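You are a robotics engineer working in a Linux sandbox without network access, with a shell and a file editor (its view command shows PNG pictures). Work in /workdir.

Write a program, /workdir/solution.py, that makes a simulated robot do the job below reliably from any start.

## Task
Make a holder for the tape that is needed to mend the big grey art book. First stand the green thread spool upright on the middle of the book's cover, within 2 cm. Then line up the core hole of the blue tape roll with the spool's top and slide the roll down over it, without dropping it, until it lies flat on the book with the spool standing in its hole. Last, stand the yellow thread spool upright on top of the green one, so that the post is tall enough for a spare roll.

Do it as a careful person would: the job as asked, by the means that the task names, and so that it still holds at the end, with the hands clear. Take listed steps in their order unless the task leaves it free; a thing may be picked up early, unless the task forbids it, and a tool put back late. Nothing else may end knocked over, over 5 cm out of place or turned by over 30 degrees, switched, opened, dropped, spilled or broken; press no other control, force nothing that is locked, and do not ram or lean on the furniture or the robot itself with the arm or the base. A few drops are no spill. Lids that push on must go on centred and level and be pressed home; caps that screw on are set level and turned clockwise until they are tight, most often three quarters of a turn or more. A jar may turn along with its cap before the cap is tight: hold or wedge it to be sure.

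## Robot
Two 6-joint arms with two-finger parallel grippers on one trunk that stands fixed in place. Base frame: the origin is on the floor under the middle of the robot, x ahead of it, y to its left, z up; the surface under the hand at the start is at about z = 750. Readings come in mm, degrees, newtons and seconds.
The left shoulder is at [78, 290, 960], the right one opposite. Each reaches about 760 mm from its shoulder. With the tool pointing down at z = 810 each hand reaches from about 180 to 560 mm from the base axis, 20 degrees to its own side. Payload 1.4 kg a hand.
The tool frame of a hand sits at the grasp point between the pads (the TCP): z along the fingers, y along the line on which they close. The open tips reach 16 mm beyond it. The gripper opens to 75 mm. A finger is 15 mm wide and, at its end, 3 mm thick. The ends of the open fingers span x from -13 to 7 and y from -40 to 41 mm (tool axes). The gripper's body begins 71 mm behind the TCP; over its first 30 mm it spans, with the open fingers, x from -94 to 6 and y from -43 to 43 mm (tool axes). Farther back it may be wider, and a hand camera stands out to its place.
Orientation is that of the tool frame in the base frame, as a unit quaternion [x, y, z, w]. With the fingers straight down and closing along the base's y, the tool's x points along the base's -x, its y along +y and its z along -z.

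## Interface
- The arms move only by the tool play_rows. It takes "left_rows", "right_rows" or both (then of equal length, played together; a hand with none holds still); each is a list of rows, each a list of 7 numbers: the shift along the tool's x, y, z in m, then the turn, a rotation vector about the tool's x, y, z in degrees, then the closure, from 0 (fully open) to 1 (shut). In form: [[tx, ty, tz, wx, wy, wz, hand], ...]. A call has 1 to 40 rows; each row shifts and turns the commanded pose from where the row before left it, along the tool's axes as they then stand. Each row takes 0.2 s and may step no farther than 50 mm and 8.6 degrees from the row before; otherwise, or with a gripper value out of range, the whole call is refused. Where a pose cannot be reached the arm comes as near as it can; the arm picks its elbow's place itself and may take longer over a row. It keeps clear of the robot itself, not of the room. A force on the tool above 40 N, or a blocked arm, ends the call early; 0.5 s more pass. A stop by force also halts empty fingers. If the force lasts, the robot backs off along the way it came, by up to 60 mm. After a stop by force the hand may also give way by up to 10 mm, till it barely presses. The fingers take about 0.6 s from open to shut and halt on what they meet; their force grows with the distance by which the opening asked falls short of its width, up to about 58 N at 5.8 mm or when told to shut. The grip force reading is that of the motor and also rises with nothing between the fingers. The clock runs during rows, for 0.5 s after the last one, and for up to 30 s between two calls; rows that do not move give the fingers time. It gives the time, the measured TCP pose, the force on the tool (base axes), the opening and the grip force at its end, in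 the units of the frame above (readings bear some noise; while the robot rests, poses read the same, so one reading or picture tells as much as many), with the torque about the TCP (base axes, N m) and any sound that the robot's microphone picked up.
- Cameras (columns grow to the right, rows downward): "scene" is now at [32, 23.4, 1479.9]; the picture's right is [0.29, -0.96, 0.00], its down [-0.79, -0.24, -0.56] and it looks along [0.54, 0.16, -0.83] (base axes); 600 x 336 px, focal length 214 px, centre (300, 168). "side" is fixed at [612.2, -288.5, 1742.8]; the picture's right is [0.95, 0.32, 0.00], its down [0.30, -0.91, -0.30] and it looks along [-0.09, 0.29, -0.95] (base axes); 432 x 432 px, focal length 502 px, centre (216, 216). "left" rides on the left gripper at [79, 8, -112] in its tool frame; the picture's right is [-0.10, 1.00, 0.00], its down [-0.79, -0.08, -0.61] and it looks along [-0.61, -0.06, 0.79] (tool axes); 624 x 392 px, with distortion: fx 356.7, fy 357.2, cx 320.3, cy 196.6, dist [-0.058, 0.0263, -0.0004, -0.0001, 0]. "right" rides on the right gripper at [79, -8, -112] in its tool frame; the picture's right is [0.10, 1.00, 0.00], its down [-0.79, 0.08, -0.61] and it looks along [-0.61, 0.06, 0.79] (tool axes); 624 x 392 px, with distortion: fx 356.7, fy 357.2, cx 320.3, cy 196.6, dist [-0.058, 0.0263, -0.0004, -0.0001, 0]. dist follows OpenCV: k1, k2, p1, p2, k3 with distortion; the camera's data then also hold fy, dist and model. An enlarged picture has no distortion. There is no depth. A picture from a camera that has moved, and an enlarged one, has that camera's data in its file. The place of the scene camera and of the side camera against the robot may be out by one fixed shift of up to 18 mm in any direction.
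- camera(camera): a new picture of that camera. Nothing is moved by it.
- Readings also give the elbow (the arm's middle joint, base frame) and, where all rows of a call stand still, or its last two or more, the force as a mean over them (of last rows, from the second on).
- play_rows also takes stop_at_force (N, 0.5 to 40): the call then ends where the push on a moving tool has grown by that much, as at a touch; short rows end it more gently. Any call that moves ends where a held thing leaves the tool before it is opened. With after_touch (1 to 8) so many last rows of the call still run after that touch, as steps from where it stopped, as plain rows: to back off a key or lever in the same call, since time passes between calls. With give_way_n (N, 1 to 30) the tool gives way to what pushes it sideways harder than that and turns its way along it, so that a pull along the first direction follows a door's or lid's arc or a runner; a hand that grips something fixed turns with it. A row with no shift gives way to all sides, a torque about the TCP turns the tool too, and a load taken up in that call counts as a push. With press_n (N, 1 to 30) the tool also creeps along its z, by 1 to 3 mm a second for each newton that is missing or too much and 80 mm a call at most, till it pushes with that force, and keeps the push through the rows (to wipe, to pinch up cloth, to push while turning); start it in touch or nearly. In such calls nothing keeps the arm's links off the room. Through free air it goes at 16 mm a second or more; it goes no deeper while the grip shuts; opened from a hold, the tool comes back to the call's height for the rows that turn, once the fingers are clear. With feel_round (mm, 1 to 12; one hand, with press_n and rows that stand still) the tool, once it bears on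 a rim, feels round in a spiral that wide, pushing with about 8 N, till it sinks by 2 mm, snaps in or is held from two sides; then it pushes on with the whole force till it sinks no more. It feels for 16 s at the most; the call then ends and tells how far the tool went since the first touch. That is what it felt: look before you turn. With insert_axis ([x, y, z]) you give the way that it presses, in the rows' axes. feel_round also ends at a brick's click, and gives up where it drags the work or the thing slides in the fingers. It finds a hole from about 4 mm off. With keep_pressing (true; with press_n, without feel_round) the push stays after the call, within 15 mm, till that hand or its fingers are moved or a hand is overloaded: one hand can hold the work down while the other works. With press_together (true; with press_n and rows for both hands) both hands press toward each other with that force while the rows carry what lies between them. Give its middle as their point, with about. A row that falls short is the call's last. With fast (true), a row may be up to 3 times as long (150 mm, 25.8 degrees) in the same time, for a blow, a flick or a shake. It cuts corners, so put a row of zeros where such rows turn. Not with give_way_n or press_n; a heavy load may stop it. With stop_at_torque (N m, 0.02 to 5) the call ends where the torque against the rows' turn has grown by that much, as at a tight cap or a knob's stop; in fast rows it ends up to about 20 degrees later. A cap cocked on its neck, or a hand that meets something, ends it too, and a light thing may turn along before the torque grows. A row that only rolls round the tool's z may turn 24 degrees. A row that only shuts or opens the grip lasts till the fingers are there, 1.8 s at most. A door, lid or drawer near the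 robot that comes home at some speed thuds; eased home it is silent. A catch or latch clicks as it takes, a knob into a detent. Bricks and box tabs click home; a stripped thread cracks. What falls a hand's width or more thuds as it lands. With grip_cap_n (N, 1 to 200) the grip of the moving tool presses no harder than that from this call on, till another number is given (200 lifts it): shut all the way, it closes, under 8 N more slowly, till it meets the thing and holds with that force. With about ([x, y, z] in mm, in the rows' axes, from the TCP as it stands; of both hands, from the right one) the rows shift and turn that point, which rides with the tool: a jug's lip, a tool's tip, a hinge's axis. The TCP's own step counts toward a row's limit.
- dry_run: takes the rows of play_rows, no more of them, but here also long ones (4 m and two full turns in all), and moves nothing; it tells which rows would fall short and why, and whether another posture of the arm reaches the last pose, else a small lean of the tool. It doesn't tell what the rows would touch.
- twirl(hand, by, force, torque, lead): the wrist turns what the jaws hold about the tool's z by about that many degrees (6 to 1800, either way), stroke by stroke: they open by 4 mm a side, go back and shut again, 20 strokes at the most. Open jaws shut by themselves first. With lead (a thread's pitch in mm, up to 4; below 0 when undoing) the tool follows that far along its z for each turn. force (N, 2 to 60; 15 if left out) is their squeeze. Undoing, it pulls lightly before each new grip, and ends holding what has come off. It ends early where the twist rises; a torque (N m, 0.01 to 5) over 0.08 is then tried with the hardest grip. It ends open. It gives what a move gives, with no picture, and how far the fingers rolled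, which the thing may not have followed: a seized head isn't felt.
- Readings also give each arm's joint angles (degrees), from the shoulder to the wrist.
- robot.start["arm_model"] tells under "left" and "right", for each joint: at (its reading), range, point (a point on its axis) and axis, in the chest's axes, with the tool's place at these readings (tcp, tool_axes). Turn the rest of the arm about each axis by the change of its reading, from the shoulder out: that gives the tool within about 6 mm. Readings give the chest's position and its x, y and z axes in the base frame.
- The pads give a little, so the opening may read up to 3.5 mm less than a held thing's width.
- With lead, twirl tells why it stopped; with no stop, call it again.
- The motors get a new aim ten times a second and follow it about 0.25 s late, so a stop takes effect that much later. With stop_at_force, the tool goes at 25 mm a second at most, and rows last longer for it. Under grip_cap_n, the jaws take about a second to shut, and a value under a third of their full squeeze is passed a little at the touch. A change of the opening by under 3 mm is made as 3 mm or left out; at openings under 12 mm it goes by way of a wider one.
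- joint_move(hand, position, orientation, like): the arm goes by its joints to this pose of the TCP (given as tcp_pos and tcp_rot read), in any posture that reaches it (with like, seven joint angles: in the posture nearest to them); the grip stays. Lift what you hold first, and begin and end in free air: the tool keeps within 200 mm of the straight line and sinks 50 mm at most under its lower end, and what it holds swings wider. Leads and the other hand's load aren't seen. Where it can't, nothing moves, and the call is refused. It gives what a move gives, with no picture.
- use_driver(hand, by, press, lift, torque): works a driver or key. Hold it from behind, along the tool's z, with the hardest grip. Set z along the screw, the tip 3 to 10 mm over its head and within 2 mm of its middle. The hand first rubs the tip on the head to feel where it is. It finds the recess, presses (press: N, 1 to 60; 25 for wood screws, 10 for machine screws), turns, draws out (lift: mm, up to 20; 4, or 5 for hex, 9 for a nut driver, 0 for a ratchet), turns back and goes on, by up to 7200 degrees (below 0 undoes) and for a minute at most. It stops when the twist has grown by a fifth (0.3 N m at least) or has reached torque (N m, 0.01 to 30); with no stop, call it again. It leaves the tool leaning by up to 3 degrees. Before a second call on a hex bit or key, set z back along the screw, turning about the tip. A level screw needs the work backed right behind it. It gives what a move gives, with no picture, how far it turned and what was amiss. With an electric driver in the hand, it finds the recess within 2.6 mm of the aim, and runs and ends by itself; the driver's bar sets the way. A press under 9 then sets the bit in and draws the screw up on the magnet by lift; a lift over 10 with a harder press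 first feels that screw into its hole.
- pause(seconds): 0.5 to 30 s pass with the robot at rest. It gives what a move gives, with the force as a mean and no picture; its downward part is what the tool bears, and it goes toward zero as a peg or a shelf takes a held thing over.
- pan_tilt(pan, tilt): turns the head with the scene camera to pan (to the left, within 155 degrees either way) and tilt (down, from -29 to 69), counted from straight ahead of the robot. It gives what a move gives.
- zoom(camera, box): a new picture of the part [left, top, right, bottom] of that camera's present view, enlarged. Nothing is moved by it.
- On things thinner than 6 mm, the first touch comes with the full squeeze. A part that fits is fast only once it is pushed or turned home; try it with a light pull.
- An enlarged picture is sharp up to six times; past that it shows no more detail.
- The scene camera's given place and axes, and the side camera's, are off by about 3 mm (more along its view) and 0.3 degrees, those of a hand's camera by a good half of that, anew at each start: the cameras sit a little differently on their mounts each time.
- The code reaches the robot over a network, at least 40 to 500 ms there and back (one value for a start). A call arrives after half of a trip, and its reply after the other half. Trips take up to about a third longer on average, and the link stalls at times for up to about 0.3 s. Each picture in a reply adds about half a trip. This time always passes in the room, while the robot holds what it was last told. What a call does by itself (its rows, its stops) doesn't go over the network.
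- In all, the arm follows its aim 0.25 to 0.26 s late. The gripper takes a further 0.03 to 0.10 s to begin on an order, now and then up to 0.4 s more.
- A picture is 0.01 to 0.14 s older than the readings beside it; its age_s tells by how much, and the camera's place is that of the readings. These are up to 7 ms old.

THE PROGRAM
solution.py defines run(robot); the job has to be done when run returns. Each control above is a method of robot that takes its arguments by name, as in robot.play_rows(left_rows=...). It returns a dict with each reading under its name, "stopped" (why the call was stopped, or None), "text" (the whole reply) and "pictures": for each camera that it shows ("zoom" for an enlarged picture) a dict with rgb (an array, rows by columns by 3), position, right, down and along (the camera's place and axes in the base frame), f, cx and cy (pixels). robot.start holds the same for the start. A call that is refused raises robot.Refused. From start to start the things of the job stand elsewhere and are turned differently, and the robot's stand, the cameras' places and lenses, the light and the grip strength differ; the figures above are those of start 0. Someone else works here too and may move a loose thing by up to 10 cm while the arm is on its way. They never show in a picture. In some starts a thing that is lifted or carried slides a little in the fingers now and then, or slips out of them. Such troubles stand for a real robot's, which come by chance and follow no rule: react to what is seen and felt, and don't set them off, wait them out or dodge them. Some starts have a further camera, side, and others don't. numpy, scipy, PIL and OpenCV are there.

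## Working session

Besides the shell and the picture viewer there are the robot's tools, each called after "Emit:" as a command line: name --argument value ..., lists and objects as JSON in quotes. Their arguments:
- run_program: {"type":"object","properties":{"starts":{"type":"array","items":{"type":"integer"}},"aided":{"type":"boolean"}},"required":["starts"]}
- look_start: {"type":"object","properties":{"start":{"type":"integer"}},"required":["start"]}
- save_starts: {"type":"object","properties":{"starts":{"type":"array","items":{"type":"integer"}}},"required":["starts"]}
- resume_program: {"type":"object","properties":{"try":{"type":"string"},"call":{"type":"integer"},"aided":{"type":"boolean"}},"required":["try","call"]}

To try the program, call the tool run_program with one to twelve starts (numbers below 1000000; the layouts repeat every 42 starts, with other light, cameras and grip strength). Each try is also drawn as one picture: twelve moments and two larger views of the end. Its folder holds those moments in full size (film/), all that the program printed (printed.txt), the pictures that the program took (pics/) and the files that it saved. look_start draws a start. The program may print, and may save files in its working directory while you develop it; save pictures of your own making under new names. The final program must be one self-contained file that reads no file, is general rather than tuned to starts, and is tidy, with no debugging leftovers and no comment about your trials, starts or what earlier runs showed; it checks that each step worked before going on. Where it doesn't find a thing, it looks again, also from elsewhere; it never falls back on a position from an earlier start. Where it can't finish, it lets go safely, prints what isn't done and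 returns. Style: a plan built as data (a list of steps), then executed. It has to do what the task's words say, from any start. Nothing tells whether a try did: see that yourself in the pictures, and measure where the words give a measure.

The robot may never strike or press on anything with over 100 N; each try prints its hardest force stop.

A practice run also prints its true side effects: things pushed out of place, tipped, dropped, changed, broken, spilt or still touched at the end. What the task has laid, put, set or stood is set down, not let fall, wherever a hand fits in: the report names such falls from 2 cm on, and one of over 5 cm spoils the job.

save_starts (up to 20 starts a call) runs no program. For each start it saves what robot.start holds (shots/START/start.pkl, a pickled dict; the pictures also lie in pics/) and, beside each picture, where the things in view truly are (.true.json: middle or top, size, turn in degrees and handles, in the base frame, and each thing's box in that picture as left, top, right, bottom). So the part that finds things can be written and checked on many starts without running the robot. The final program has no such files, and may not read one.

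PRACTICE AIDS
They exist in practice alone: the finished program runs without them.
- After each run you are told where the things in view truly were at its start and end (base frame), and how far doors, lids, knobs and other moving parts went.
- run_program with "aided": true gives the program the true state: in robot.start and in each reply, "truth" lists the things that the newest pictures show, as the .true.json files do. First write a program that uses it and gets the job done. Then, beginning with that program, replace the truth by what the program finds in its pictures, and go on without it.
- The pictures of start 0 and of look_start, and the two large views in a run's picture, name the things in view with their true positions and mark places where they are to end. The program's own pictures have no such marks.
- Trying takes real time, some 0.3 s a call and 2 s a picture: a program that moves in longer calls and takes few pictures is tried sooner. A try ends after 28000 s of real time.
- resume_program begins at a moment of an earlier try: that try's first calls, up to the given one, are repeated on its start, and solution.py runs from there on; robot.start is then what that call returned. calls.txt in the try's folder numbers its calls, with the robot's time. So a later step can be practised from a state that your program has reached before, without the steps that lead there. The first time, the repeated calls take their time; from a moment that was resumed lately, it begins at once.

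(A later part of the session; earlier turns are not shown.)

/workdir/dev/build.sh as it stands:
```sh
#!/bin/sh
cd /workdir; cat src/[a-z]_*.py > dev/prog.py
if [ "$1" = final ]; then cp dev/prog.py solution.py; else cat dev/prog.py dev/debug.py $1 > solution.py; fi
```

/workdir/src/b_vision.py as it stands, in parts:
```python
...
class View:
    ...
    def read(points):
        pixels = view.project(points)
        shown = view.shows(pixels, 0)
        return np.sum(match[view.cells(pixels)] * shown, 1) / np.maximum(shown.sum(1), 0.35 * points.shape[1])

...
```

```bash
cd /workdir && cat src/d_survey.py src/e_plan.py
```

```text
# ---------------------------------------------------------------- the table, as the head sees it

LOOK_AT = [(540, 0), (480, 400), (480, -400), (300, 0), (780, 0)]
LYING_AXES = list(turn("z", np.arange(0, 180, 20))[..., 0])
LEANING_AXES = [rotation @ turn("y", tilt)[:, 2] for tilt in (18, 36) for rotation in turn("z", np.arange(0, 360, 45))]


class Table:
    """Where the book and the loose things are, and where the table is bare."""

    def __init__(self, robot):
        self.robot = robot
        self.book = None
        self.things = {}
        self.bare = np.zeros(MAP.shape[:2])
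        self.camera = None
        self.facing = None

    def face(self, spot):
        if spot != self.facing:
            way = np.array([*spot, TABLE_Z]) - self.robot.start["pictures"]["scene"]["position"]
            tilt = np.degrees(np.arctan2(-way[2], level_length(way)))
            self.robot.pan_tilt(pan=float(bearing(way)), tilt=float(min(tilt, 66)))
            self.camera, self.facing = View(self.robot.camera(camera="scene")["pictures"]["scene"]), spot

    def zoom(self, point, radius):
        """An enlarged picture from the head that shows the given radius round a point."""
        size = self.camera.size
        half = self.camera.focal[0] * radius / np.linalg.norm(point - self.camera.origin) * size / size[1]
        half = np.clip(half, size / 12, size / 2)
        middle = np.clip(self.camera.project(point), half, size - half)
        reply = self.robot.zoom(camera="scene", box=[*(middle - half).tolist(), *(middle + half).tolist()])
        return View(reply["pictures"]["zoom"])

    @property
    def floor(self):
        """The table's height as the head camera sees it."""
        return self.book[2] - BOOK_SIZE[2]

    def surface(self, places):
        """The places, set on the table or on the book."""
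        top = places * LEVEL + self.book[2] * UP
        return top - np.multiply.outer(distance_to_book(self.book, top) > 0, BOOK_SIZE[2] * UP)

    def find_book(self, wide, radii=(230, 330), least_share=0.68):
        def best_fit(view, guesses):
            fits = [(*fit_book(view, align_book(view, guess)), guess[4]) for guess in guesses]
            return max(fits, key=lambda fit: fit[1].mean() + 0.5 * fit[2])[:2]

        guesses = search_book(wide)
        if guesses:
            middle = best_fit(wide, guesses)[0][:3]
            for radius in radii:
                near = [guess for guess in guesses if level_length(guess[:3] - middle) < 120]
                pose, sides = best_fit(self.zoom(middle, radius), near or guesses)
                if sides.mean() > least_share:
                    return pose
        return None

    def find(self, wide, name, standing_only=False):
        """Looks for a thing, first as it should stand, then as it may have fallen. Gives it and its share."""
        places = self.surface(np.pad(MAP.reshape(-1, 2), ((0, 0), (0, 1))))
        ways = [(places + UP * HEIGHT[name] / 2, [UP], 1)]
        if name == "yellow" and "green" in self.things:
            ways.insert(0, (grid(self.things["green"].centre + UP * SPOOL_H, 16, 0), [UP], 1))
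        if not standing_only:
            ways.append((places + UP * 26, LEANING_AXES, 10) if name == "tape" else (places + UP * SPOOL_R, LYING_AXES, 10))
        best = (None, 0.0)
        for centres, axes, slack in ways:
            for guess in search_thing(wide, name, centres, axes, 1 if standing_only else 3):
                near = centres[np.linalg.norm(centres - guess.centre, axis=1) < 80]
                fit = find_thing(self.zoom(guess.centre, 70), name, near, axes, slack, slack)
                best = max(best, fit, key=lambda fit: fit[1])
                if best[1] > 0.75:
                    return best
        return best

    def refresh(self):
        """Follows what the head, past the arm, plainly sees in a new place. Tells whether there was any."""
        self.face(LOOK_AT[0])
        wide, moved = self.zoom(np.array([*LOOK_AT[0], TABLE_Z]), 350), False
        if np.sort(fit_book(wide, self.book, 0.5)[1])[-3:].mean() < 0.6:
            book = self.find_book(wide, (330,), 0.6)
            if book is not None and level_length(book[:3] - self.book[:3]) > 8:
                self.book, moved = book, True
        for name, known in list(self.things.items()):
            if not search_thing(wide, name, grid(known.centre, 8, 0), [known.axis], 1):
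                thing, share = self.find(wide, name, standing_only=True)
                if share > 0.75 and np.linalg.norm(thing.centre - known.centre) > 12:
                    self.things[name], moved = thing, True
        return moved

    def survey(self):
        """Finds the book and the things anew, turning the head further while any is missing."""
        self.book, self.things = None, {}
        for spot in 2 * LOOK_AT:
            self.face(spot)
            wide = self.zoom(np.array([*spot, TABLE_Z]), 350)
            if spot == LOOK_AT[0]:
                ahead = wide
            if self.book is None:
                self.book = self.find_book(wide)
            for name in HEIGHT:
                if self.book is not None and name not in self.things:
                    thing, share = self.find(wide, name)
                    self.things.update({name: thing} if share > 0.5 else {})
            if len(self.things) == len(HEIGHT):
                break
        if self.book is not None:
            self.map_bare(ahead)

    def map_bare(self, view):
        """Marks the plain stretch of table that the book lies on, with the room round each place."""
        colours, rough, seen = map_view(view, self.floor)
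        shadows = steepness(cv2.GaussianBlur(np.log(colours + 10), (0, 0), 2))
        plain = seen & (rough - shadows < 0.035) & (steepness(cv2.GaussianBlur(chroma(colours), (0, 0), 1)) < 0.017)
        places = np.dstack([MAP, np.full(seen.shape, self.floor)])
        sights = unit(view.origin - places)
        for thing in self.things.values():
            nearest = places + sights * np.sum((thing.centre - places) * sights, -1, keepdims=True)
            plain |= seen & (distance_to_thing(thing, nearest) < 22)
        from_book = distance_to_book(self.book, places)
        core = cv2.erode(plain.astype(np.uint8), np.ones((3, 3)))
        _, labels = cv2.connectedComponents(core, connectivity=4)
        near = np.min([level_length(places - thing.centre) for thing in self.things.values()] + [from_book + 20], 0) < 90
        counts = np.bincount(labels[near & (core > 0) & (from_book > 0)], minlength=2)
        table = cv2.dilate((labels == max(counts.argmax(), 1)).astype(np.uint8), np.ones((3, 3))) | (from_book < 14)
        table = cv2.morphologyEx(table, cv2.MORPH_CLOSE, np.ones((4, 4)))
        self.bare = cv2.distanceTransform(table, cv2.DIST_L2, 5) * MAP_STEP

    def without(self, name):
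        """The table as it would be with one thing gone."""
        table = copy.copy(self)
        table.things = {other: thing for other, thing in self.things.items() if other != name}
        return table

    def room_at(self, points):
        """The radius of bare table round each point."""
        cells = np.clip(np.rint((points[..., :2] - MAP[0, 0]) / MAP_STEP), 0, np.array(self.bare.shape) - 1).astype(int)
        return self.bare[cells[..., 0], cells[..., 1]]

    def clearance(self, points, ignore=None):
        """Distances from points to the book and to the loose things."""
        others = [distance_to_thing(thing, points) for name, thing in self.things.items() if name != ignore]
        return np.min([distance_to_book(self.book, points)] + others, 0)


# ---------------------------------------------------------------- choosing grips, poses and spots

Grip = namedtuple("Grip", "hold opening cost")
Move = namedtuple("Move", "cost arm grip pose target")
NO_MOVE = Move(np.inf, None, None, None, None)
HEADINGS = turn("z", np.arange(0, 360, 10))
EXTRA_MOVE = 4.0
LOOKOUT = 100.0


def hand_points(opening):
    """Points on the fingers, and on the gripper's body and camera, in tool axes."""
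    edge = [(7, 16), (7, 0), (7, -20), (7, -40), (7, -60), (-3, 16), (-16, -2), (-30, -20), (-55, -45), (-85, -55)]
    thickness = lambda z: np.interp(z, (-60, -20, 0, 16), (23, 11, 6, 3))
    fingers = [(x, side * (opening / 2 + back * thickness(z)), z) for x, z in edge for side in (-1, 1) for back in (0, 1)]
    body = [(x, y, z) for x in (6, -44, -94) for y in (-43, -15, 15, 43) for z in (-71, -101)]
    camera = [(x, y, z) for x, z in ((101, -123), (84, -136), (88, -105), (70, -119), (40, -115)) for y in (-19, 0, 19)]
    return np.array(fingers, float), np.array(body + camera, float)


def rim_points(hold):
    """Points round both ends of a held thing, in tool axes."""
    rim = RADIUS[hold.name] * turn("z", np.arange(0, 360, 30))[..., 0]
    ends = np.vstack([rim + UP * HEIGHT[hold.name] / 2, rim - UP * HEIGHT[hold.name] / 2])
    return hold.centre + ends @ swing(UP, hold.axis).T


def placed(pose, points):
    return pose.position[..., None, :] + points @ pose.rotation.swapaxes(-1, -2)


def grip_at(name, pitch, offset, opening, cost, roll=0.0):
    """A grip on an upright thing whose middle is at offset from the TCP, the fingers leaning along x."""
    rotation = turn("y", -pitch) @ FINGERS_DOWN @ turn("z", roll)
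    return Grip(Thing(name, np.array(offset, float) @ rotation, UP @ rotation), opening, cost)


def grips_for(thing):
    """The ways to hold a thing: a spool across its barrel, the roll by its wall."""
    if thing.name == "tape":
        wall = (ROLL_R + HOLE_R) / 2 + 1
        return [grip_at("tape", pitch, (-4, side * wall, -8), 54.0, ((pitch - 43) / 10) ** 2)
                for pitch in (25, 35, 41, 45, 48, 51) for side in (-1, 1)]
    if is_upright(thing, 30):
        ways = [(pitch, (-4, 0, -2), ((pitch - 40) / 14) ** 2) for pitch in (0, 10, 20, 30, 36, 41, 45, 49, 53, 56)]
    else:
        ways = [(pitch, (np.sign(pitch) * 3, 0, 0), 0.0) for pitch in (-90, -65, -42, -38, 50, 54, 70, 90)]
    return [grip_at(thing.name, pitch, offset, opening, cost + (FULL_OPENING - opening) / 15)
            for pitch, offset, cost in ways for opening in (FULL_OPENING, 56.0)]


def hooks():
    """The ways to hook the shut fingers over the near edge of the roll's hole."""
    for pitch in (45, 50, 54, 58, 62, 66):
        for roll in (0, -30, 30, -50, 50):
            for depth in (13, 7):
                tip = turn("y", -pitch) @ FINGERS_DOWN @ turn("z", roll) @ [7, 0, 16]
                offset = tip + [HOLE_R - depth * np.tan(np.radians(pitch)) - 2, 0, depth - ROLL_H / 2]
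                yield grip_at("tape", pitch, offset, 0.0, (pitch - 45) / 10 + abs(roll) / 30 + (13 - depth) / 2, roll)


def excess(value, scale):
    return (np.maximum(value, 0) / scale) ** 2


def strain(table, arm, pose, hold, opening):
    """How awkward poses are for an arm, by stretch, wrist joints and nearness; infinite if unfit."""
    stretch, room = posture(arm.side, arm.as_read(Pose(pose.position + arm.bias, pose.rotation)))
    tucked = level_length(pose.position + pose.rotation @ [101, 0, -123 - LOOKOUT] - SHOULDER[arm.side])
    fit = (stretch < FULL_STRETCH) & (room > 2) & (tucked > 130)
    cost = np.where(fit, excess(stretch - 440, 30) + excess(25 - room, 12) + excess(175 - tucked, 20), np.inf)
    for failed in arm.failed_poses:
        alike = pose.rotation[..., 2] @ failed.rotation[:, 2] > np.cos(np.radians(12))
        cost += 3 * alike * (np.linalg.norm(pose.position - failed.position, axis=-1) < 25)
    pose = Pose(pose.position[fit], pose.rotation[fit])
    fingers, body = (placed(pose, points) for points in hand_points(opening))
    body_gap = np.minimum(table.clearance(body, hold.name), body[..., 2] - table.floor).min(-1)
    finger_gap = (distance_to_book(table.book, fingers) + 14 * (table.surface(fingers)[..., 2] > table.floor + 1)).min(-1)
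    finger_gap = np.minimum(finger_gap, fingers[..., 2].min(-1) - table.floor + 30)
    for thing in table.things.values():
        if thing.name != hold.name:
            finger_gap = np.minimum(finger_gap, distance_to_thing(thing, fingers).min(-1) + 8)
    gap = np.minimum(body_gap, finger_gap)
    over_clutter = (fingers[..., 2] < table.floor + 35) & (table.room_at(fingers) == 0)
    askew = 1 - np.abs(np.sum(pose.rotation[..., 1] * arm.heading(pose.position)[..., 1], -1))
    cost[fit] += np.where(gap > 1, excess(25 - gap, 9) + 3 * np.maximum(7 - gap, 0), np.inf)
    cost[fit] += 10 * over_clutter.mean(-1) + 2 * askew
    return cost


def poses_for(hold, thing):
    """All round a thing, the poses in which the hold coincides with it."""
    signs = [np.sign(thing.axis[2])] if is_upright(thing, 45) else [1, -1]
    rotations = np.concatenate([swing(UP, thing.axis * sign) @ HEADINGS @ swing(hold.axis * way, UP)
                                for sign in signs for way in (1, -1)])
    return Pose(thing.centre - rotations @ hold.centre, rotations)


def best_pose(table, arm, hold, thing, opening):
    """The least awkward pose in which the hold coincides with the thing, and its strain."""
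    poses = poses_for(hold, thing)
    costs = strain(table, arm, poses, hold, opening)
    return costs.min(), Pose(poses.position[costs.argmin()], poses.rotation[costs.argmin()])


def best_carry(table, arms, thing, target):
    """The arm, grip and taking pose with which a thing is best brought to a target in one go."""
    best = NO_MOVE
    for grip in sorted(grips_for(thing), key=lambda grip: grip.cost):
        for arm in arms:
            if grip.cost < best.cost:
                cost, pose = best_pose(table, arm, grip.hold, thing, grip.opening)
                if grip.cost + cost < best.cost:
                    cost += grip.cost + 1.5 * best_pose(table, arm, grip.hold, target, release_opening(grip.hold))[0]
                    best = Move(cost, arm, grip, pose, target) if cost < best.cost else best
    return best


def best_pull(table, arms, roll):
    """The best way to slide a far roll nearer along a free lane."""
    best = NO_MOVE
    for arm in arms:
        length = np.clip(level_length(roll.centre - SHOULDER[arm.side]) - 610, 60, 160)
        for grip in hooks():
            poses = poses_for(grip.hold, roll)
            lanes = -length * unit(poses.rotation[..., 2] * LEVEL)
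            costs = grip.cost + strain(table, arm, poses, grip.hold, 0.0)
            for k in np.flatnonzero(costs < best.cost):
                along = np.linspace(0.2, 1, 5)[:, None] * lanes[k]
                hand = Pose(poses.position[k] + along, np.tile(poses.rotation[k], (5, 1, 1)))
                cost = costs[k] + strain(table, arm, hand, grip.hold, 0.0).mean() / 2
                room = min(table.clearance(roll.centre + along, "tape").min(), table.room_at(roll.centre + lanes[k]) + 10)
                if cost < best.cost and room > ROLL_R + 8:
                    target = roll._replace(centre=roll.centre + lanes[k])
                    best = Move(cost, arm, grip, Pose(poses.position[k], poses.rotation[k]), target)
    return best


def release_opening(hold):
    return ROLL_R - HOLE_R + 13 if hold.name == "tape" else 66.0


def free_spots(table, name, arms, count):
    """Bare places on the table for a thing, those first that the given arms reach most easily."""
    places = np.pad(MAP[::3, ::3].reshape(-1, 2), ((0, 0), (0, 1)), constant_values=table.floor)
    room = np.minimum(table.room_at(places), table.clearance(places + 10 * UP, name)) - RADIUS[name]
    cost = np.where(room > 15, excess(60 - room, 20), np.inf)
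    for arm in arms:
        cost += ((level_length(places - SHOULDER[arm.side]) - 450) / 90) ** 2
    spots = []
    while len(spots) < count and np.isfinite(cost.min()):
        spots.append((cost.min(), resting_on(name, places[cost.argmin()])))
        cost[level_length(places - places[cost.argmin()]) < 45] = np.inf
    return spots


def best_route(table, arms, thing, goal):
    """The first move of the best way to the goal, with the cost of the whole way.

    The way may lead over a free spot, where the other hand takes over, and may begin with a pull.
    """
    best = best_carry(table, arms, thing, goal)
    for spot_cost, spot in free_spots(table, thing.name, arms, 8):
        if EXTRA_MOVE + 0.2 * spot_cost < best.cost:
            first = best_carry(table, arms, thing, spot)
            cost = EXTRA_MOVE + 0.2 * spot_cost + first.cost
            if cost < best.cost:
                cost += best_carry(table, arms, spot, goal).cost
                best = first._replace(cost=cost) if cost < best.cost else best
    far = min(level_length(thing.centre - shoulder) for shoulder in SHOULDER.values()) > 660
    if thing.name == "tape" and far and is_upright(thing):
        pull = best_pull(table, arms, thing)
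        if pull.cost + EXTRA_MOVE < best.cost:
            cost = pull.cost + EXTRA_MOVE + best_route(table, arms, pull.target, goal).cost
            best = pull._replace(cost=min(cost, 60.0)) if cost <= best.cost else best
    return best


def move_aside(table, arms, name, keep_clear):
    """The best move that puts a thing on a free spot, away from some places."""
    best = NO_MOVE
    for spot_cost, spot in free_spots(table, name, arms, 16):
        nearness = max(130 - level_length(keep_clear - spot.centre).min(), 0) / 15
        if 0.3 * spot_cost + nearness ** 2 < best.cost:
            move = best_carry(table, arms, table.things[name], spot)
            cost = move.cost + 0.3 * spot_cost + nearness ** 2
            best = move._replace(cost=cost) if cost < best.cost else best
    return best


def next_move(table, arms, name, goal, movable):
    """The next move toward a thing's goal; first, if need be, one that clears a movable thing out of the way."""
    thing = table.things[name]
    best = best_route(table, arms, thing, goal)
    for other in movable:
        if best.cost > 2 * EXTRA_MOVE and level_length(table.things[other].centre - thing.centre) < 330:
            free = best_route(table.without(other), arms, thing, goal)
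            if free.cost + EXTRA_MOVE < best.cost:
                behind = free.pose.position - 150 * unit(free.pose.rotation[:, 2] * LEVEL)
                lane = np.linspace(thing.centre, free.target.centre, 5)
                aside = move_aside(table, arms, other, np.vstack([lane, lane + behind - thing.centre]))
                if free.cost + EXTRA_MOVE + 0.3 * aside.cost < best.cost:
                    return aside
    return best
```

```bash
cd /workdir && cat src/f_skills.py src/g_job.py dev/debug.py
```

```text
# ---------------------------------------------------------------- taking and setting down

def travel(table, arm, pose):
    """Goes to a pose, no higher than it takes to pass well over everything on the way."""
    start = arm.as_true(arm.aim)
    points = np.vstack([*hand_points(arm.width), *([rim_points(arm.hold)] if arm.hold else [])])
    lowest = 930 if arm.is_resting() else min(start.position[2], pose.position[2])
    for height in np.arange(lowest, lowest + 160, 10):
        first, last = (shifted(end, up=max(height - end.position[2], 0)) for end in (start, pose))
        swept = placed(arm.line(first, last, 15), points) - arm.bias
        if min(table.clearance(swept).min(), swept[..., 2].min() - table.floor) > 36:
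            break
    arm.move(first, last, step=30 if arm.hold else 45)
    if last.position[2] > pose.position[2]:
        arm.move(pose, step=20)


def lift(arm, height, step=15.0):
    arm.move(shifted(arm.as_true(arm.aim), up=height), step=step)


def see_standing(arm, view, guess, across, least_share):
    """Finds a thing that rests on something in a hand picture, and levels the hand's frame on it."""
    upright = is_upright(guess)
    thing, share = find_thing(view, guess.name, grid(guess.centre, across, min(across, 20), 4 if across > 20 else 3),
                              [guess.axis], 5 if upright else 12)
    if share < least_share:
        raise Setback(f"the hand camera does not find the {LABEL[guess.name]} where it was")
    if upright and share > 0.7 and is_upright(thing, 10):
        return arm.learn_lean(view, thing)
    return thing._replace(axis=UP) if upright else thing


def see_held(arm, view):
    """Measures how the thing sits in the fingers now, and hides it in the view."""
    guess = in_room(arm.pose, arm.hold)
    thing, share = fit_thing(view, guess, 10)
    if share < 0.7:
        pivots = Rotation.from_rotvec(np.outer((0, -15, 15, -30, 30), arm.pose.rotation[:, 1]), degrees=True)
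        slid = find_thing(view, guess.name, grid(guess.centre, 21, 21, 3), pivots.apply(guess.axis), 12)
        thing, share = max((thing, share), slid, key=lambda fit: fit[1])
    if share < 0.4:
        raise Setback(f"the hand camera does not find the {LABEL[guess.name]} in the fingers")
    arm.hold = in_tool(arm.pose, thing)
    view.hide(rim_points(thing))


def reach_for(table, move):
    """Brings the hand into its grip, looking at the thing from ever nearer. Gives the thing as seen."""
    arm, grip = move.arm, move.grip
    known = table.things[grip.hold.name]
    thing = known._replace(centre=known.centre + arm.bias)
    pose = Pose(move.pose.position + arm.bias, move.pose.rotation)
    arm.grip(grip.opening)
    travel(table, arm, shifted(pose, back=LOOKOUT, up=15))
    if table.refresh():
        raise Setback("something has been moved")
    for across, least_share, back, up in ((40, 0.6, 35, 25), (18, 0.5, 0, 0)):
        thing = see_standing(arm, arm.view(), thing, across, least_share)
        pose = aligned(pose, grip.hold, thing)
        if not arm.learn_bias(known, thing):
            raise Setback(f"the {LABEL[known.name]} has been moved")
        arm.approach(shifted(pose, back, up))
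    for last in (False, False, True):
        thing = see_standing(arm, arm.view(), thing, 12, 0.4)
        pose = aligned(pose, grip.hold, thing)
        miss = arm.pose.position - pose.position
        if last or level_length(miss) < 5 and -9 < miss[2] < 6:
            break
        arm.approach(pose)
    if np.linalg.norm(miss) > 16:
        raise Setback(f"the fingers do not get to the {LABEL[known.name]}")
    arm.learn_bias(known, thing)
    return thing


def pull(table, move):
    """Hooks the shut fingers into the roll and slides it to its target."""
    arm = move.arm
    lane = move.target.centre - table.things["tape"].centre
    reach_for(table, move)
    start = arm.as_true(arm.aim)
    arm.move(Pose(start.position + lane, start.rotation), step=10)
    lift(arm, 70)


def take(table, move):
    """Closes the fingers on a thing, lifts it and checks that it came along."""
    arm = move.arm
    thing = reach_for(table, move)
    arm.grip(0)
    arm.hold = in_tool(arm.pose, thing)
    del table.things[thing.name]
    lift(arm, 50, step=12)
    see_held(arm, arm.view())


def touch_down(arm, height, doubt):
    """Lowers the hand in small steps till its load bears, within doubt of the given height of the TCP.

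    A hand whose load bears stops sinking and creeps outward instead.
    """
    stalls = 0
    while arm.reading.position[2] > height - doubt + 1:
        before = arm.reading.position
        lift(arm, -3)
        outward, _, rise = (arm.reading.position - before) @ arm.heading(before)
        stalls = stalls + 1 if -rise - outward / 2 < 0.6 else 0
        above = arm.reading.position[2] - height
        if stalls >= 1 and above < 3 or stalls >= 2 and above < doubt:
            return
        if stalls >= 5:
            raise Setback(f"something is in the way of the {LABEL[arm.hold.name]}")


def see_below(arm, base):
    """Finds the spool that stands under the held thing. Gives it and the way from its top to that thing's foot."""
    view = arm.view()
    see_held(arm, view)
    seen, share = find_thing(view, base.name, grid(base.centre, 10, 14, 2), [UP], 1.5)
    if share < 0.25 or level_length(seen.centre - base.centre) > 16:
        raise Setback(f"the hand camera does not find the {LABEL[base.name]} under the {LABEL[arm.hold.name]}")
    miss = end_of(in_room(arm.pose, arm.hold), -1) - end_of(seen, 1)
    return resting_on(base.name, end_of(seen, 1) - SPOOL_H * UP), miss


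def hover_over(table, arm, pose, landmark):
    """Brings the held thing to a pose, after a look past it at a landmark there."""
    ahead, held = unit(pose.rotation[:, 2] * LEVEL), in_room(pose, arm.hold)
    aside = np.cross(UP, ahead)
    aside *= np.sign(aside @ (held.centre - pose.position if held.name == "tape" else SHOULDER[arm.side] * [0, 1, 0]))
    lookout = pose.position + arm.bias - LOOKOUT * ahead + (RADIUS[held.name] + 25) * aside + 8 * UP
    travel(table, arm, Pose(lookout, pose.rotation))
    if table.refresh():
        raise Setback("something has been moved")
    view = arm.view()
    see_held(arm, view)
    seen = see_standing(arm, view, landmark._replace(centre=landmark.centre + arm.bias), 32, 0.55)
    if not arm.learn_bias(landmark, seen):
        raise Setback(f"the {LABEL[landmark.name]} has been moved")
    pose = aligned(pose, arm.hold, held._replace(centre=held.centre + arm.bias, axis=UP))
    if arm.reading.position[2] < pose.position[2] - 2:
        lift(arm, 25)
    arm.approach(pose)


def slide_over(table, arm, pose, base):
    """Lines the held roll up with a spool and lowers it round the spool, leaving room for the inner finger."""
    offset = 8 * unit((pose.position - base.centre) * LEVEL)
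    hover_over(table, arm, Pose(pose.position + offset + (SPOOL_H + 20) * UP, pose.rotation), base)
    base = base._replace(centre=base.centre + arm.bias)
    for last in (False, False, True):
        base, miss = see_below(arm, base)
        bottom = arm.reading.position - miss + offset - SPOOL_H * UP
        if level_length(miss - offset) < 6:
            break
        if last:
            raise Setback("the tape roll does not come in line with the green spool")
        arm.nudge(bottom + (SPOOL_H + 14) * UP)
    for gap in (SPOOL_H - 5, 25, 8):
        arm.nudge(bottom + gap * UP)
    touch_down(arm, bottom[2], 6)


def stack_on(table, arm, pose, base):
    """Lowers the held spool onto another, step by step as the hand camera shows them in line."""
    hover_over(table, arm, shifted(pose, up=17), table.things["tape"])
    base = base._replace(centre=base.centre + arm.bias)
    for _ in range(14):
        base, miss = see_below(arm, base)
        off, gap, goal = level_length(miss), miss[2], arm.reading.position - miss
        if off < 6.5 and gap < 2.5:
            return
        if off < 4 and gap < 8:
            touch_down(arm, goal[2], 0)
        elif gap < 2.5:
            lift(arm, 28)
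        else:
            arm.nudge(goal + arm.heading(goal) @ [-1.5, 0, np.clip(gap - 4, 3, 7)])
    raise Setback("the yellow spool does not come in line with the green one")


def lower_at(table, arm, pose, target):
    """Lowers the held thing onto a bare place."""
    travel(table, arm, Pose(pose.position + arm.bias + 40 * UP, pose.rotation))
    if table.refresh():
        raise Setback("something has been moved")
    see_held(arm, arm.view())
    pose = aligned(pose, arm.hold, target._replace(centre=target.centre + arm.bias))
    for gap in (18, 7):
        arm.approach(shifted(pose, up=gap), step=10)
    touch_down(arm, pose.position[2], 16)


def set_down(table, arm, target, base=None):
    """Brings the held thing to its target, lined up on the base spool if there is one, and lets go."""
    cost, pose = best_pose(table, arm, arm.hold, target, release_opening(arm.hold))
    if not np.isfinite(cost):
        raise Setback(f"the {LABEL[target.name]} cannot be set down there as it is held")
    if base is None:
        lower_at(table, arm, pose, target)
    else:
        (slide_over if target.name == "tape" else stack_on)(table, arm, pose, base)
    let_go(arm)


def let_go(arm):
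    opening, arm.hold = release_opening(arm.hold), None
    arm.grip(opening)
    lift(arm, 85)


# ---------------------------------------------------------------- the job

Step = namedtuple("Step", "text name base rise slack")
STEPS = [
    Step("stand the green spool on the middle of the book", "green", None, 0.0, 11.0),
    Step("slide the tape roll down over the green spool", "tape", "green", 0.0, 22.0),
    Step("stand the yellow spool on top of the green one", "yellow", "green", SPOOL_H, 8.0),
]
MOST_MOVES = 16


def goal_of(table, step):
    middle = table.things[step.base].centre if step.base else table.book[:3]
    return resting_on(step.name, middle * LEVEL + (table.book[2] + step.rise) * UP)


def is_done(table, step, leeway=0.0):
    thing = table.things.get(step.name)
    if thing is None or not is_upright(thing) or step.base and step.base not in table.things:
        return False
    miss = thing.centre - goal_of(table, step).centre
    return level_length(miss) < step.slack + leeway and abs(miss[2]) < 10


def open_steps(table):
    """The steps from the first one that is not done; one that is built upon gets some leeway."""
    for k, step in enumerate(STEPS):
        if not is_done(table, step, 6.0 * any(is_done(table, later) for later in STEPS[k + 1:])):
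            return STEPS[k:]
    return []


def plan(table, arms, steps):
    """The next move for the first of the steps; things of later steps that are in its place go first."""
    step, later = steps[0], [later.name for later in steps[1:] if later.name in table.things]
    goal = goal_of(table, step)
    for name in reversed(later):
        if level_length(table.things[name].centre - goal.centre) < RADIUS[name] + RADIUS[step.name] + 25:
            return move_aside(table, arms, name, np.array([goal.centre]))
    return next_move(table, arms, step.name, goal, later)


def nearest_spot(table, arm):
    """The free spot on which the arm best sets down what it holds."""
    def cost(spot):
        way = level_length(spot.centre - arm.pose.position)
        return best_pose(table, arm, arm.hold, spot, release_opening(arm.hold))[0] + way / 80

    return min((spot for _, spot in free_spots(table, arm.hold.name, [arm], 24)), key=cost)


def deliver(table, arm, step, target):
    """Sets the held thing down: at the target, or with none at the step's goal; failing that, on a free spot."""
    for attempt in range(5):
        try:
            if target is None and attempt < 3:
                return set_down(table, arm, goal_of(table, step), table.things.get(step.base))
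            return set_down(table, arm, target if attempt == 0 else nearest_spot(table, arm))
        except Setback as setback:
            print(setback)
            back_off(arm)
            if not arm.hold:
                return


def back_off(arm):
    lift(arm, 40)
    if arm.width < 8:
        arm.hold = None


def carry_out(table, step, move):
    if move.grip.opening == 0:
        return pull(table, move)
    to_goal = move.target.name == step.name and np.allclose(move.target.centre, goal_of(table, step).centre)
    try:
        take(table, move)
    except Setback as setback:
        print(setback)
        move.arm.failed_poses.append(move.pose)
        back_off(move.arm)
    if move.arm.hold:
        deliver(table, move.arm, step, None if to_goal else move.target)


def run(robot):
    table, arms = Table(robot), [Arm(robot, side) for side in SHOULDER]
    steps = STEPS
    for moves_left in range(MOST_MOVES, -1, -1):
        for arm in arms:
            arm.rest()
        table.survey()
        if table.book is None:
            break
        steps = open_steps(table)
        if not steps or not moves_left or steps[0].name not in table.things:
            break
        move = plan(table, arms, steps)
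        if not np.isfinite(move.cost):
            break
        try:
            carry_out(table, steps[0], move)
        except Setback as setback:
            print(setback)
            back_off(move.arm)
        if move.arm.hold:
            break
    print("Not done: " + "; ".join(step.text for step in steps) if steps else "The tape holder stands.")


# ======== development logging (not part of the final program)
import pickle, time, traceback
np.set_printoptions(precision=1, suppress=True, linewidth=200)
DBG = dict(n=0, pics=[], truth=None, calls=0)
_log = []
_print = print
def print(*a):
    _log.append(' '.join(map(str, a)))
    if isinstance(a[0], Setback):
        _log[-1] = '#%d SETBACK ' % DBG['calls'] + _log[-1]
        DBG['n'] += 1
        if DBG['n'] > 5: raise RuntimeError('too many setbacks')
        if 'camera does not' in _log[-1]: _draw(DBG['lastview'], [DBG['found'][0]], 'fail %d %.2f' % (DBG['calls'], DBG['found'][1]))
def _v(x): return '(' + ' '.join('%.1f' % k for k in x) + ')'
def _wrap(owner, name, before=None, after=None):
    g = globals(); f = g[name] if owner is None else getattr(owner, name)
    def w(*a, **k):
        if before: before(*a, **k)
        r = f(*a, **k)
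        if after: after(r, *a, **k)
        return r
    if owner is None: g[name] = w
    else: setattr(owner, name, w)
class Spy:
    def __init__(s, r): s._r = r; s.start = r.start
    def __getattr__(s, k):
        f = getattr(s._r, k)
        def w(**kw):
            DBG['calls'] += 1
            r = f(**kw)
            if 'left_tcp_pos' in r: DBG['last'] = r
            if r.get('truth'): DBG['truth'] = r['truth']
            extra = [(key, r[key]) for key in r if not key.startswith(('left_', 'right_', 'chest', 'head')) and key not in ('text', 'pictures', 'truth', 'clock', 'stopped', 'taken', 'stops so far') and 'joints allow' not in key and 'times; it has' not in key]
            if extra or r.get('stopped'): print('  !!', DBG['calls'], k, r.get('stopped'), extra)
            return r
        return w
def _played(r, arm, aims, **k):
    L = arm.heading(arm.reading.position); l = DBG['last']
    print('   #%d %s n%d at' % (DBG['calls'], arm.side[0], len(aims)), _v(arm.reading.position), 'lag', _v((arm.reading.position - arm.aim.position) @ L),
          'd%.0f' % posture(arm.side, arm.aim)[0], 'F', _v(np.array(l[arm.side + '_force']) @ L), 'w%.1f/%.0f' % (arm.width, l[arm.side + '_finger_force']), k or '')
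_wrap(Arm, 'play', after=_played)
def _draw(view, things, text):
    im = np.ascontiguousarray(view.rgb[..., ::-1].clip(0, 255).astype(np.uint8))
    for t in things:
        if t is None: continue
        l, _, b, col = outline(t.name, t.centre, t.axis, view.origin)
        for x, y in view.project(t.centre + l @ own_axes(t.centre, t.axis, view.origin)):
            if abs(x) < 2000 and abs(y) < 2000: cv2.circle(im, (int(x * 4), int(y * 4)), 5, (0, 0, 255), -1, shift=2)
    im = np.ascontiguousarray(im[::-1, ::-1]); cv2.putText(im, text, (5, 20), 0, .7, (0, 255, 255), 2)
    cv2.imwrite('d%03d_%s.jpg' % (DBG['calls'], text.split()[0]), im)
def _fitted(r, view, guess, *a, **k): DBG['share'] = max(DBG.get('share', 0), r[1]); DBG['lastshare'] = r[1]; DBG['lastview'] = view
_wrap(None, 'fit_thing', after=_fitted)
def _reset(*a, **k): DBG['share'] = 0; DBG['lastview'] = a[1]
def _seen(r, arm, view, guess, *a, **k):
    L = arm.heading(arm.reading.position)
    print('  #%d see' % DBG['calls'], guess.name, 's%.2f' % DBG['share'], None if r is None else 'moved %s rel %s lean %s' % (_v((r.centre - guess.centre) @ L), _v((r.centre - arm.reading.position) @ L), _v(Rotation.from_matrix(arm.lean).as_rotvec(degrees=True)[:2])))
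    _draw(view, [r], 'see %d %.2f' % (DBG['calls'], DBG['share'])); DBG['seen'] = (view, r)
_wrap(None, 'see_standing', _reset, _seen)
def _held(r, arm, view):
    L = arm.heading(arm.reading.position); t = in_room(arm.pose, arm.hold); s = DBG.get('seen', (0, 0))
    print('  #%d held' % DBG['calls'], t.name, 's%.2f' % DBG['share'], 'rel', _v((t.centre - arm.reading.position) @ L), 'tilt', _v(np.degrees(t.axis @ L)[:2]),
          'OVER ' + _v((t.centre - s[1].centre) @ L) if s[0] is view and s[1] else '')
    _draw(view, [t], 'held %d %.2f' % (DBG['calls'], DBG['share']))
_wrap(None, 'see_held', _reset, _held)
def _surveyed(r, table):
    b = table.book
    print('#%d SURVEY book' % DBG['calls'], None if b is None else _v(b), *['%s %s%s' % (n, _v(t.centre - (0 if b is None else b[:3])), '' if is_upright(t, 3) else ' axis' + _v(t.axis)) for n, t in table.things.items()])
_wrap(Table, 'survey', after=_surveyed)
def _take(table, ch):
    print('#%d %s' % (DBG['calls'], 'PULL' if ch.grip.opening == 0 else 'TAKE'), ch.grip.hold.name, ch.arm.side, 'cost %.1f pitch %.0f yaw %.0f d%.0f' % (ch.cost, np.degrees(np.arccos(-ch.pose.rotation[2, 2])), bearing((ch.arm.heading(ch.pose.position).T @ ch.pose.rotation)[:, 1]) - 90, posture(ch.arm.side, ch.pose)[0]), 'hold', _v(ch.grip.hold.centre))
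_wrap(None, 'reach_for', _take)
_wrap(None, 'set_down', lambda table, arm, goal, base=None: print('#%d PUT' % DBG['calls'], goal.name, _v(goal.centre), 'bias', _v(arm.bias), 'GOAL' if distance_to_book(table.book, goal.centre - 100 * UP) < 0 else ''))
_wrap(None, 'touch_down', lambda arm, h, d: print('  touch, expected at %.1f' % h))
_wrap(None, 'let_go', lambda arm: print('#%d LETGO' % DBG['calls']))
def _below(r, arm, base):
    L = arm.heading(arm.reading.position); t = in_room(arm.pose, arm.hold)
    print('  #%d below s%.2f' % (DBG['calls'], DBG['found'][1]), 'moved', _v((r[0].centre - base.centre) @ L), 'MISS', _v(r[1] @ L))
    _draw(DBG['lastview'], [DBG['found'][0], t], 'held %d %.2f' % (DBG['calls'], DBG['found'][1]))
_wrap(None, 'find_thing', after=lambda r, *a, **k: DBG.update(found=r))
_wrap(None, 'see_below', after=_below)
_wrap(Table, 'refresh', after=lambda r, table: (print('  #%d refresh' % DBG['calls'], r), r and _surveyed(r, table)))
_wrap(Table, 'find', after=lambda r, table, wide, name, **k: r[1] < 0.8 and print('  #%d find' % DBG['calls'], name, 's%.2f' % r[1], k, r[0] and _v(r[0].centre)))
_wrap(None, 'fit_book', after=lambda r, view, pose, *a: a and print('  book sides', _v(r[1])))
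_run = run
def run(robot):
    try:
        _run(Spy(robot))
    except Exception:
        print(traceback.format_exc()); _print('CRASH', traceback.format_exc()[-300:])
    finally:
        open('dbg.txt', 'w').write('\n'.join(_log) + '\n'); _print(_log[-1][:150])
```

```bash
cd /workdir && cat src/b_vision.py && sh dev/build.sh && python3 -c "import ast;ast.parse(open('solution.py').read())"
```

```text
# ---------------------------------------------------------------- vision

def chroma(rgb):
    log = np.log(np.maximum(rgb, 0) + 4)
    return np.stack([log[..., 0] - log[..., 1], log[..., 2] - log[..., 1]], -1)


def colour_match(rgb, name):
    """How well colours fit a thing's colour, from 0 to 1."""
    a, b = np.moveaxis(chroma(rgb), -1, 0)
    if name == "tape":
        return ramp(b - a, 0.2, 0.55)
    if name == "green":
        return ramp(-b, 0.5, 0.85) * ramp(-a - 0.3 * b, 0.1, 0.25)
    return ramp(-b, 0.8, 1.1) * ramp(a, 0.25, 0.4) * ramp(-a - 0.55 * b, -0.05, 0.1)


class View:
    """A picture with its camera's geometry."""

    def __init__(self, picture):
        self.rgb = picture["rgb"].astype(np.float32)
        self.origin = np.array(picture["position"], float)
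        self.axes = np.array([picture[k] for k in ("right", "down", "along")], float)
        self.focal = np.array([picture["f"], picture.get("fy", picture["f"])], float)
        self.centre = np.array([picture["cx"], picture["cy"]], float) - 0.5
        self.size = np.array(self.rgb.shape[1::-1])
        if "dist" in picture:
            self.rgb = cv2.undistort(self.rgb, self.matrix(), np.array(picture["dist"], float))
        self.smooth = cv2.GaussianBlur(self.rgb, (0, 0), 0.8)
        self.hidden = np.zeros(self.rgb.shape[:2], np.uint8)

    def rotate(self, rotation, pivot):
        self.origin = pivot + rotation @ (self.origin - pivot)
        self.axes = self.axes @ rotation.T

    def matrix(self):
        return np.array([[self.focal[0], 0, self.centre[0]], [0, self.focal[1], self.centre[1]], [0, 0, 1]])

    def project(self, points):
        local = (np.asarray(points, float) - self.origin) @ self.axes.T
        return self.centre + self.focal * local[..., :2] / np.maximum(local[..., 2:], 1.0)

    def hide(self, points):
        """Leaves out of later fits whatever lies behind the body that the points span."""
        hull = cv2.convexHull(np.rint(self.project(points)).astype(np.int32))
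        cv2.fillConvexPoly(self.hidden, hull, 1)
        cv2.polylines(self.hidden, [hull], True, 1, 7)

    def cells(self, pixels):
        column, row = np.moveaxis(np.clip(np.rint(pixels), 0, self.size - 1).astype(int), -1, 0)
        return row, column

    def shows(self, pixels, border=2):
        inside = np.all((pixels >= border) & (pixels <= self.size - 1 - border), -1)
        return inside & (self.hidden[self.cells(pixels)] == 0)

    def sample(self, pixels):
        flat = np.clip(pixels, -1e4, 1e4).reshape(-1, pixels.shape[-2], 2).astype(np.float32)
        out = cv2.remap(self.smooth, flat, None, cv2.INTER_LINEAR, borderMode=cv2.BORDER_REPLICATE)
        return out.reshape(pixels.shape[:-1] + (3,))


def outline(name, centre, axis, eye):
    """Visible edges of a spool or the roll, seen from eye, in the thing's own axes.

    Gives points on the edges, the edges' directions, points just beside them on the thing's
    side, and which of the edges border its colour.
    """
    half = HEIGHT[name] / 2
    rise = (eye - centre) @ axis
    distance = max(np.linalg.norm(eye - centre - rise * axis), 1e-3)
    facing = lambda r: np.degrees(np.arccos(min(r / distance, 1)))
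    edges = []

    def arc(r, z, start, stop, count, dr=0.0, dz=0.0, colour=True):
        out, along, _ = np.moveaxis(turn("z", np.linspace(start, stop, count)), -1, 0)
        edges.append((r * out + z * UP, along, (r + dr) * out + (z + dz) * UP, np.full(count, colour)))

    def flanks(r, low, high, count, colour=True):
        heights = np.linspace(low, high, count)[:, None] * UP
        for out in turn("z", [facing(r), -facing(r)])[..., 0]:
            edges.append((r * out + heights, np.tile(UP, (count, 1)), (r - 1) * out + heights, np.full(count, colour)))

    if name == "tape":
        phi = facing(ROLL_R)
        flanks(ROLL_R, 3 - half, half - 3, 4)
        for side in (1, -1):
            if side * rise > half + 0.03 * distance:
                arc(ROLL_R, side * half, phi, 360 - phi, 30, dr=-1)
                arc(CORE_R, side * half, 0, 360, 44, dr=1)
                arc(ROLL_R, side * half, -0.9 * phi, 0.9 * phi, 20, dz=-side, colour=False)
            else:
                arc(ROLL_R, side * half, -phi, phi, 30, dz=-side)
    else:
        end, flange, phi = THREAD_H / 2, half - FLANGE_H, 0.7 * facing(SPOOL_R)
        slope = lambda side: (side * rise - flange) / distance
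        shown = lambda side: min(end, flange - 7 * slope(side)) - 2
        flanks(THREAD_R, -max(shown(-1), 0), max(shown(1), 0), 16)
        for side in (1, -1):
            flanks(SPOOL_R, side * (flange + 1), side * (half - 1), 4, colour=False)
            overhung = slope(side) * (SPOOL_R - THREAD_R) > flange - end
            arc(*((SPOOL_R, side * flange) if overhung else (THREAD_R, side * end)), -phi, phi, 14, dz=-side)
            if side * rise > half + 0.08 * distance:
                arc(SPOOL_R, side * half, 0, 360, 28, dr=-1, colour=False)
            elif side * rise < half:
                arc(SPOOL_R, side * half, -phi, phi, 10, dz=-side, colour=False)
    return [np.concatenate(part) for part in zip(*edges)]


def own_axes(centre, axis, eye):
    toward = unit(eye - centre - ((eye - centre) @ axis) * axis)
    return np.array([toward, np.cross(axis, toward), axis])


def edge_normals(view, points, beside, along):
    """Pixels of edge points, and unit vectors across the edge that lead away from beside."""
    pixels = view.project(points)
    tangent = unit(view.project(points + along) - pixels)
    normal = tangent[:, ::-1] * [1, -1]
    away = np.sum((pixels - view.project(beside)) * normal, -1)
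    return pixels, normal * np.where(away < 0, -1, 1)[:, None]


def find_edges(view, pixels, normal, reach, name=None, coloured=None):
    """Offset along each normal to the best edge within reach, and that edge's strength."""
    steps = np.arange(-reach - 3, reach + 3.01, 0.5)
    line = pixels[:, None] + steps[:, None] * normal[:, None]
    across = normal[:, None, ::-1] * [1, -1]
    profile = sum(view.sample(line + k * across) for k in (-1.5, 0, 1.5)) / 3
    strength = np.linalg.norm(np.gradient(profile, axis=1), axis=-1) / (profile.mean(-1) + 60)
    if name:
        match, brightness = colour_match(profile, name), profile.mean(-1) + 4
        match *= ramp(brightness / (match * brightness + 1).max(1, keepdims=True), 0.4, 0.7)
        match = gaussian_filter1d(match, 1, axis=1)
        gate = np.clip(np.roll(match, 5, 1) - 0.8 * np.roll(match, -5, 1), 0, 1)
        gated = np.sqrt(strength * 0.1) * gate
        strength = np.where(coloured[:, None], gated, strength)
    score = strength * view.shows(line) * (np.abs(steps) <= reach) * np.exp(-0.5 * (steps / reach) ** 2)
    best = np.clip(score.argmax(1), 1, len(steps) - 2)
    rows = np.arange(len(best))
    before, peak, after = (strength[rows, best + k] for k in (-1, 0, 1))
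    shift = np.clip(0.5 * (before - after) / np.minimum(before - 2 * peak + after, -1e-9), -1, 1)
    return steps[best] + 0.5 * shift, peak * (score[rows, best] > 0)


def fit_thing(view, guess, axis_slack, slack=np.inf):
    """Fits a spool or the roll to a picture's edges, starting from a rough pose.

    The slacks tell how far the axis and the middle (by x, y, z) may be from the guess.
    Gives the thing and the share of its visible outline that was found.
    """
    name, centre, prior = guess
    sideways = own_axes(centre, prior, view.origin)[:2]
    state = np.append(centre, [0.0, 0.0])
    axis_of = lambda s: unit(prior + s[3:] @ sideways)
    scale = view.focal[0] / np.linalg.norm(centre - view.origin)
    share = 0.0
    for millimetres in (9, 6, 4, 2.5, 1.5, 1):
        reach = max(millimetres * scale, 2)
        centre, axis = state[:3], axis_of(state)
        local, along, beside, coloured = outline(name, centre, axis, view.origin)
        frame = own_axes(centre, axis, view.origin)
        pixels, normal = edge_normals(view, centre + local @ frame, centre + beside @ frame, along @ frame)
        offset, strength = find_edges(view, pixels, normal, reach, name, coloured)
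        found = (strength > 0.012) & view.shows(pixels) & (coloured | (millimetres < 5))
        if found.sum() < 12:
            return guess, 0.0
        target = pixels + offset[:, None] * normal
        weight = np.where(coloured, 1.0, 0.8) * np.minimum(strength / 0.07, 1)

        def misses(s):
            moved = view.project(s[:3] + local @ own_axes(s[:3], axis_of(s), view.origin))
            return np.sum((moved - target) * normal, -1)

        def residuals(s):
            miss = misses(s)[found]
            soft = max(0.2 * reach, 0.5)
            robust = np.sign(miss) * soft * np.sqrt(np.log1p((miss / soft) ** 2)) * weight[found]
            priors = np.append(s[3:] / np.radians(axis_slack), (s[:3] - guess.centre) / slack)
            return np.append(robust, priors * max(1.5, 0.5 * reach))

        state = least_squares(residuals, state, x_scale=[1, 1, 1, 0.02, 0.02], max_nfev=12).x
        seen = coloured & view.shows(pixels)
        share = np.sum(found & seen & (np.abs(misses(state)) < max(1.2, 0.7 * scale))) / max(seen.sum(), 0.7 * coloured.sum())
    return Thing(name, state[:3], axis_of(state)), share


def colour_probes(name):
    """Points in a thing's own axes that should show its colour, and points that should not."""
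    def rings(radii, heights, degrees):
        phi = np.radians(degrees)
        return [(r * np.cos(p), r * np.sin(p), z) for r in radii for z in heights for p in phi]

    if name == "tape":
        near, around = np.linspace(-70, 70, 7), np.arange(0, 360, 24)
        inside = rings((44, 53), [12.5], around) + rings([56], (-9, 0), near)
        outside = rings([36], [12.5], around) + rings([63], [12.5], np.arange(95, 270, 21))
        outside += rings([58], [-17], near)
    else:
        inside = rings([THREAD_R], (-18, -7, 4, 14, 18), (-58, -25, 0, 25, 58))
        outside = rings((19, 22), (-16, 0, 16), (-85, 85)) + rings([SPOOL_R], (-26, 25), (-40, -15, 15, 40))
        outside += rings([6], [27], (0, 120, 240))
    return np.array(inside), np.array(outside)


def search_thing(view, name, centres, axes, keep=4):
    """Of the given places and axes, the few distinct ones where the picture best shows the thing."""
    match = colour_match(view.smooth, name)

    def read(points):
        pixels = view.project(points)
        shown = view.shows(pixels, 0)
        return np.sum(match[view.cells(pixels)] * shown, 1) / np.maximum(shown.sum(1), 0.35 * points.shape[1])

    inside, outside = colour_probes(name)
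    scores, poses = [], []
    for axis in axes:
        offset = view.origin - centres
        toward = unit(offset - (offset @ axis)[:, None] * axis)
        frames = np.stack([toward, np.cross(axis, toward), np.broadcast_to(axis, toward.shape)], 1)
        likely = read(centres[:, None] + inside[::-6] @ frames) > 0.3
        places, frames = centres[likely], frames[likely]
        scores.append(read(places[:, None] + inside @ frames) - read(places[:, None] + outside @ frames))
        poses.append(np.hstack([places, frames[:, 2]]))
    scores, poses = np.concatenate(scores), np.concatenate(poses)
    best = []
    while len(best) < keep and len(scores) and scores.max() > 0.3:
        pose = poses[scores.argmax()]
        best.append(Thing(name, pose[:3], pose[3:]))
        apart = np.linalg.norm(np.cross(poses[:, :3] - pose[:3], unit(pose[:3] - view.origin)), axis=1) > 14
        apart |= np.abs(poses[:, 3:] @ pose[3:]) < 0.7
        scores, poses = scores[apart], poses[apart]
    return best


def find_thing(view, name, centres, axes, axis_slack, height_slack=np.inf):
    """The best fit among the given places and axes and the share of its outline, or (None, 0)."""
    slack = np.array([np.inf, np.inf, height_slack])
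    fits = [fit_thing(view, guess, axis_slack, slack) for guess in search_thing(view, name, centres, axes, 3)]
    return max(fits, key=lambda fit: fit[1], default=(None, 0.0))


MAP_STEP = 4.0
MAP = np.stack(np.meshgrid(np.arange(100, 1000, MAP_STEP), np.arange(-700, 700, MAP_STEP), indexing="ij"), -1)


def steepness(image):
    return np.linalg.norm(np.concatenate(np.gradient(image, axis=(0, 1)), -1), axis=-1)


def map_view(view, z):
    """The picture laid on the level plane at z: its colours, their roughness, and where it is seen."""
    pixels = view.project(np.dstack([MAP, np.full(MAP.shape[:2], z)]))
    colours = view.sample(pixels)
    return colours, steepness(np.log(colours + 10)), view.shows(pixels)


def search_book(view, keep=8):
    """The few poses (x, y, z, yaw) of the cover that best hold a grey, printed patch."""
    z = TABLE_Z + BOOK_SIZE[2]
    colours, rough, seen = map_view(view, z)
    tint = chroma(colours) @ [-1, 1]
    ground = cv2.morphologyEx(colours.mean(-1), cv2.MORPH_OPEN, np.ones((9, 9)))
    grey = ramp(tint - np.median(tint[seen]), 0.04, 0.14) * (tint < 0.2)
    grey *= ramp(ground / np.percentile(ground[seen], 75), 1.02, 0.9)
    cover = (grey * ramp(cv2.blur(rough, (7, 7)), 0.03, 0.09) * seen).astype(np.float32)
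    span = np.arange(-60, 61) * MAP_STEP
    offsets = np.stack(np.meshgrid(span, span, indexing="ij"), -1)
    yaws = np.arange(0, 180, 5)
    scores = []
    for yaw in yaws:
        beyond = np.max(np.abs(offsets @ turn("z", yaw)[:2, :2]) - BOOK_SIZE[:2] / 2, -1)
        inside, band = beyond < 0, (beyond >= 0) & (beyond < 30)
        scores.append(cv2.filter2D(cover, -1, inside / inside.sum() - 0.6 * band / band.sum()))
    scores, poses = np.array(scores), []
    while len(poses) < keep and scores.max() > 0.15:
        k, i, j = np.unravel_index(scores.argmax(), scores.shape)
        poses.append(np.array([*MAP[i, j], z, yaws[k], scores.max()]))
        alike = np.abs((yaws - yaws[k] + 90) % 180 - 90) < 50
        scores[alike, max(i - 25, 0):i + 26, max(j - 25, 0):j + 26] = 0
    return poses


def align_book(view, pose):
    """Shifts and turns a rough pose of the book onto the long straight edges near it."""
    shifts = np.arange(-44.0, 45.0)
    local, directions, sides = book_edges(pose, view.origin)
    across = np.abs(np.cross(directions, UP))
    lines = (local[:, None] + shifts[:, None] * across[:, None])
    best = []
    for yaw in pose[3] + np.arange(-9, 9.1, 1.0):
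        colours = np.log(view.sample(view.project(pose[:3] + lines @ turn("z", yaw).T)) + 10)
        slopes = np.gradient(colours, axis=1).reshape(-1, 6, len(shifts), 3)
        straight = np.linalg.norm(np.median(slopes, 1), axis=-1)
        straight = gaussian_filter1d(np.sqrt(straight), 1.5, axis=1)
        straight = straight.reshape(-1, 3, len(shifts)).mean(1)
        along_x, along_y = (straight[sides[::18] % 2 == k].sum(0) for k in (0, 1))
        shift = turn("z", yaw) @ [shifts[along_x.argmax()], shifts[along_y.argmax()], 0]
        best.append((along_x.max() + along_y.max(), *(pose[:3] + shift), yaw))
    return np.array(max(best)[1:])


def book_edges(pose, eye):
    """Points on the book's visible level edges, their directions and their side's number."""
    eye = (eye - pose[:3]) @ turn("z", pose[3])
    points, directions, sides = [], [], []
    for side in range(4):
        out, along = turn("z", 90 * side).T[:2]
        line = (out + np.linspace(-0.9, 0.9, 18)[:, None] * along) * BOOK_SIZE / 2
        for z in (0, -BOOK_SIZE[2]) if (eye - line[0]) @ out > 0.06 * eye[2] else (0,):
            points.append(line + z * UP)
            directions.append(np.tile(along, (len(line), 1)))
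            sides.append(np.full(len(line), side))
    return np.concatenate(points), np.concatenate(directions), np.concatenate(sides)


def fit_book(view, pose, height_slack=6.0):
    """Fits the book to a picture's edges. Gives its pose and the share found of each side."""
    pose, height = np.array(pose[:4], float), pose[2]
    scale = view.focal[0] / np.linalg.norm(pose[:3] - view.origin)
    for millimetres in (8, 6, 4, 2.5, 2):
        reach = max(millimetres * scale, 2)
        local, directions, sides = book_edges(pose, view.origin)
        placed = lambda s: s[:3] + local @ turn("z", s[3]).T
        pixels, normal = edge_normals(view, placed(pose), pose[:3], directions @ turn("z", pose[3]).T)
        offset, strength = find_edges(view, pixels, normal, reach)
        found = (strength > 0.008) & view.shows(pixels)
        target = pixels + offset[:, None] * normal
        misses = lambda s: np.sum((view.project(placed(s)) - target) * normal, -1)
        soft = max(0.2 * reach, 0.5)

        def residuals(s):
            miss = misses(s)[found]
            return np.append(np.sign(miss) * soft * np.sqrt(np.log1p((miss / soft) ** 2)), (s[2] - height) / height_slack * 3*soft)

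        pose = least_squares(residuals, pose, max_nfev=12).x
    good = found & (np.abs(misses(pose)) < 1.0)
    return pose, np.array([good[sides == side].mean() for side in range(4)])
```

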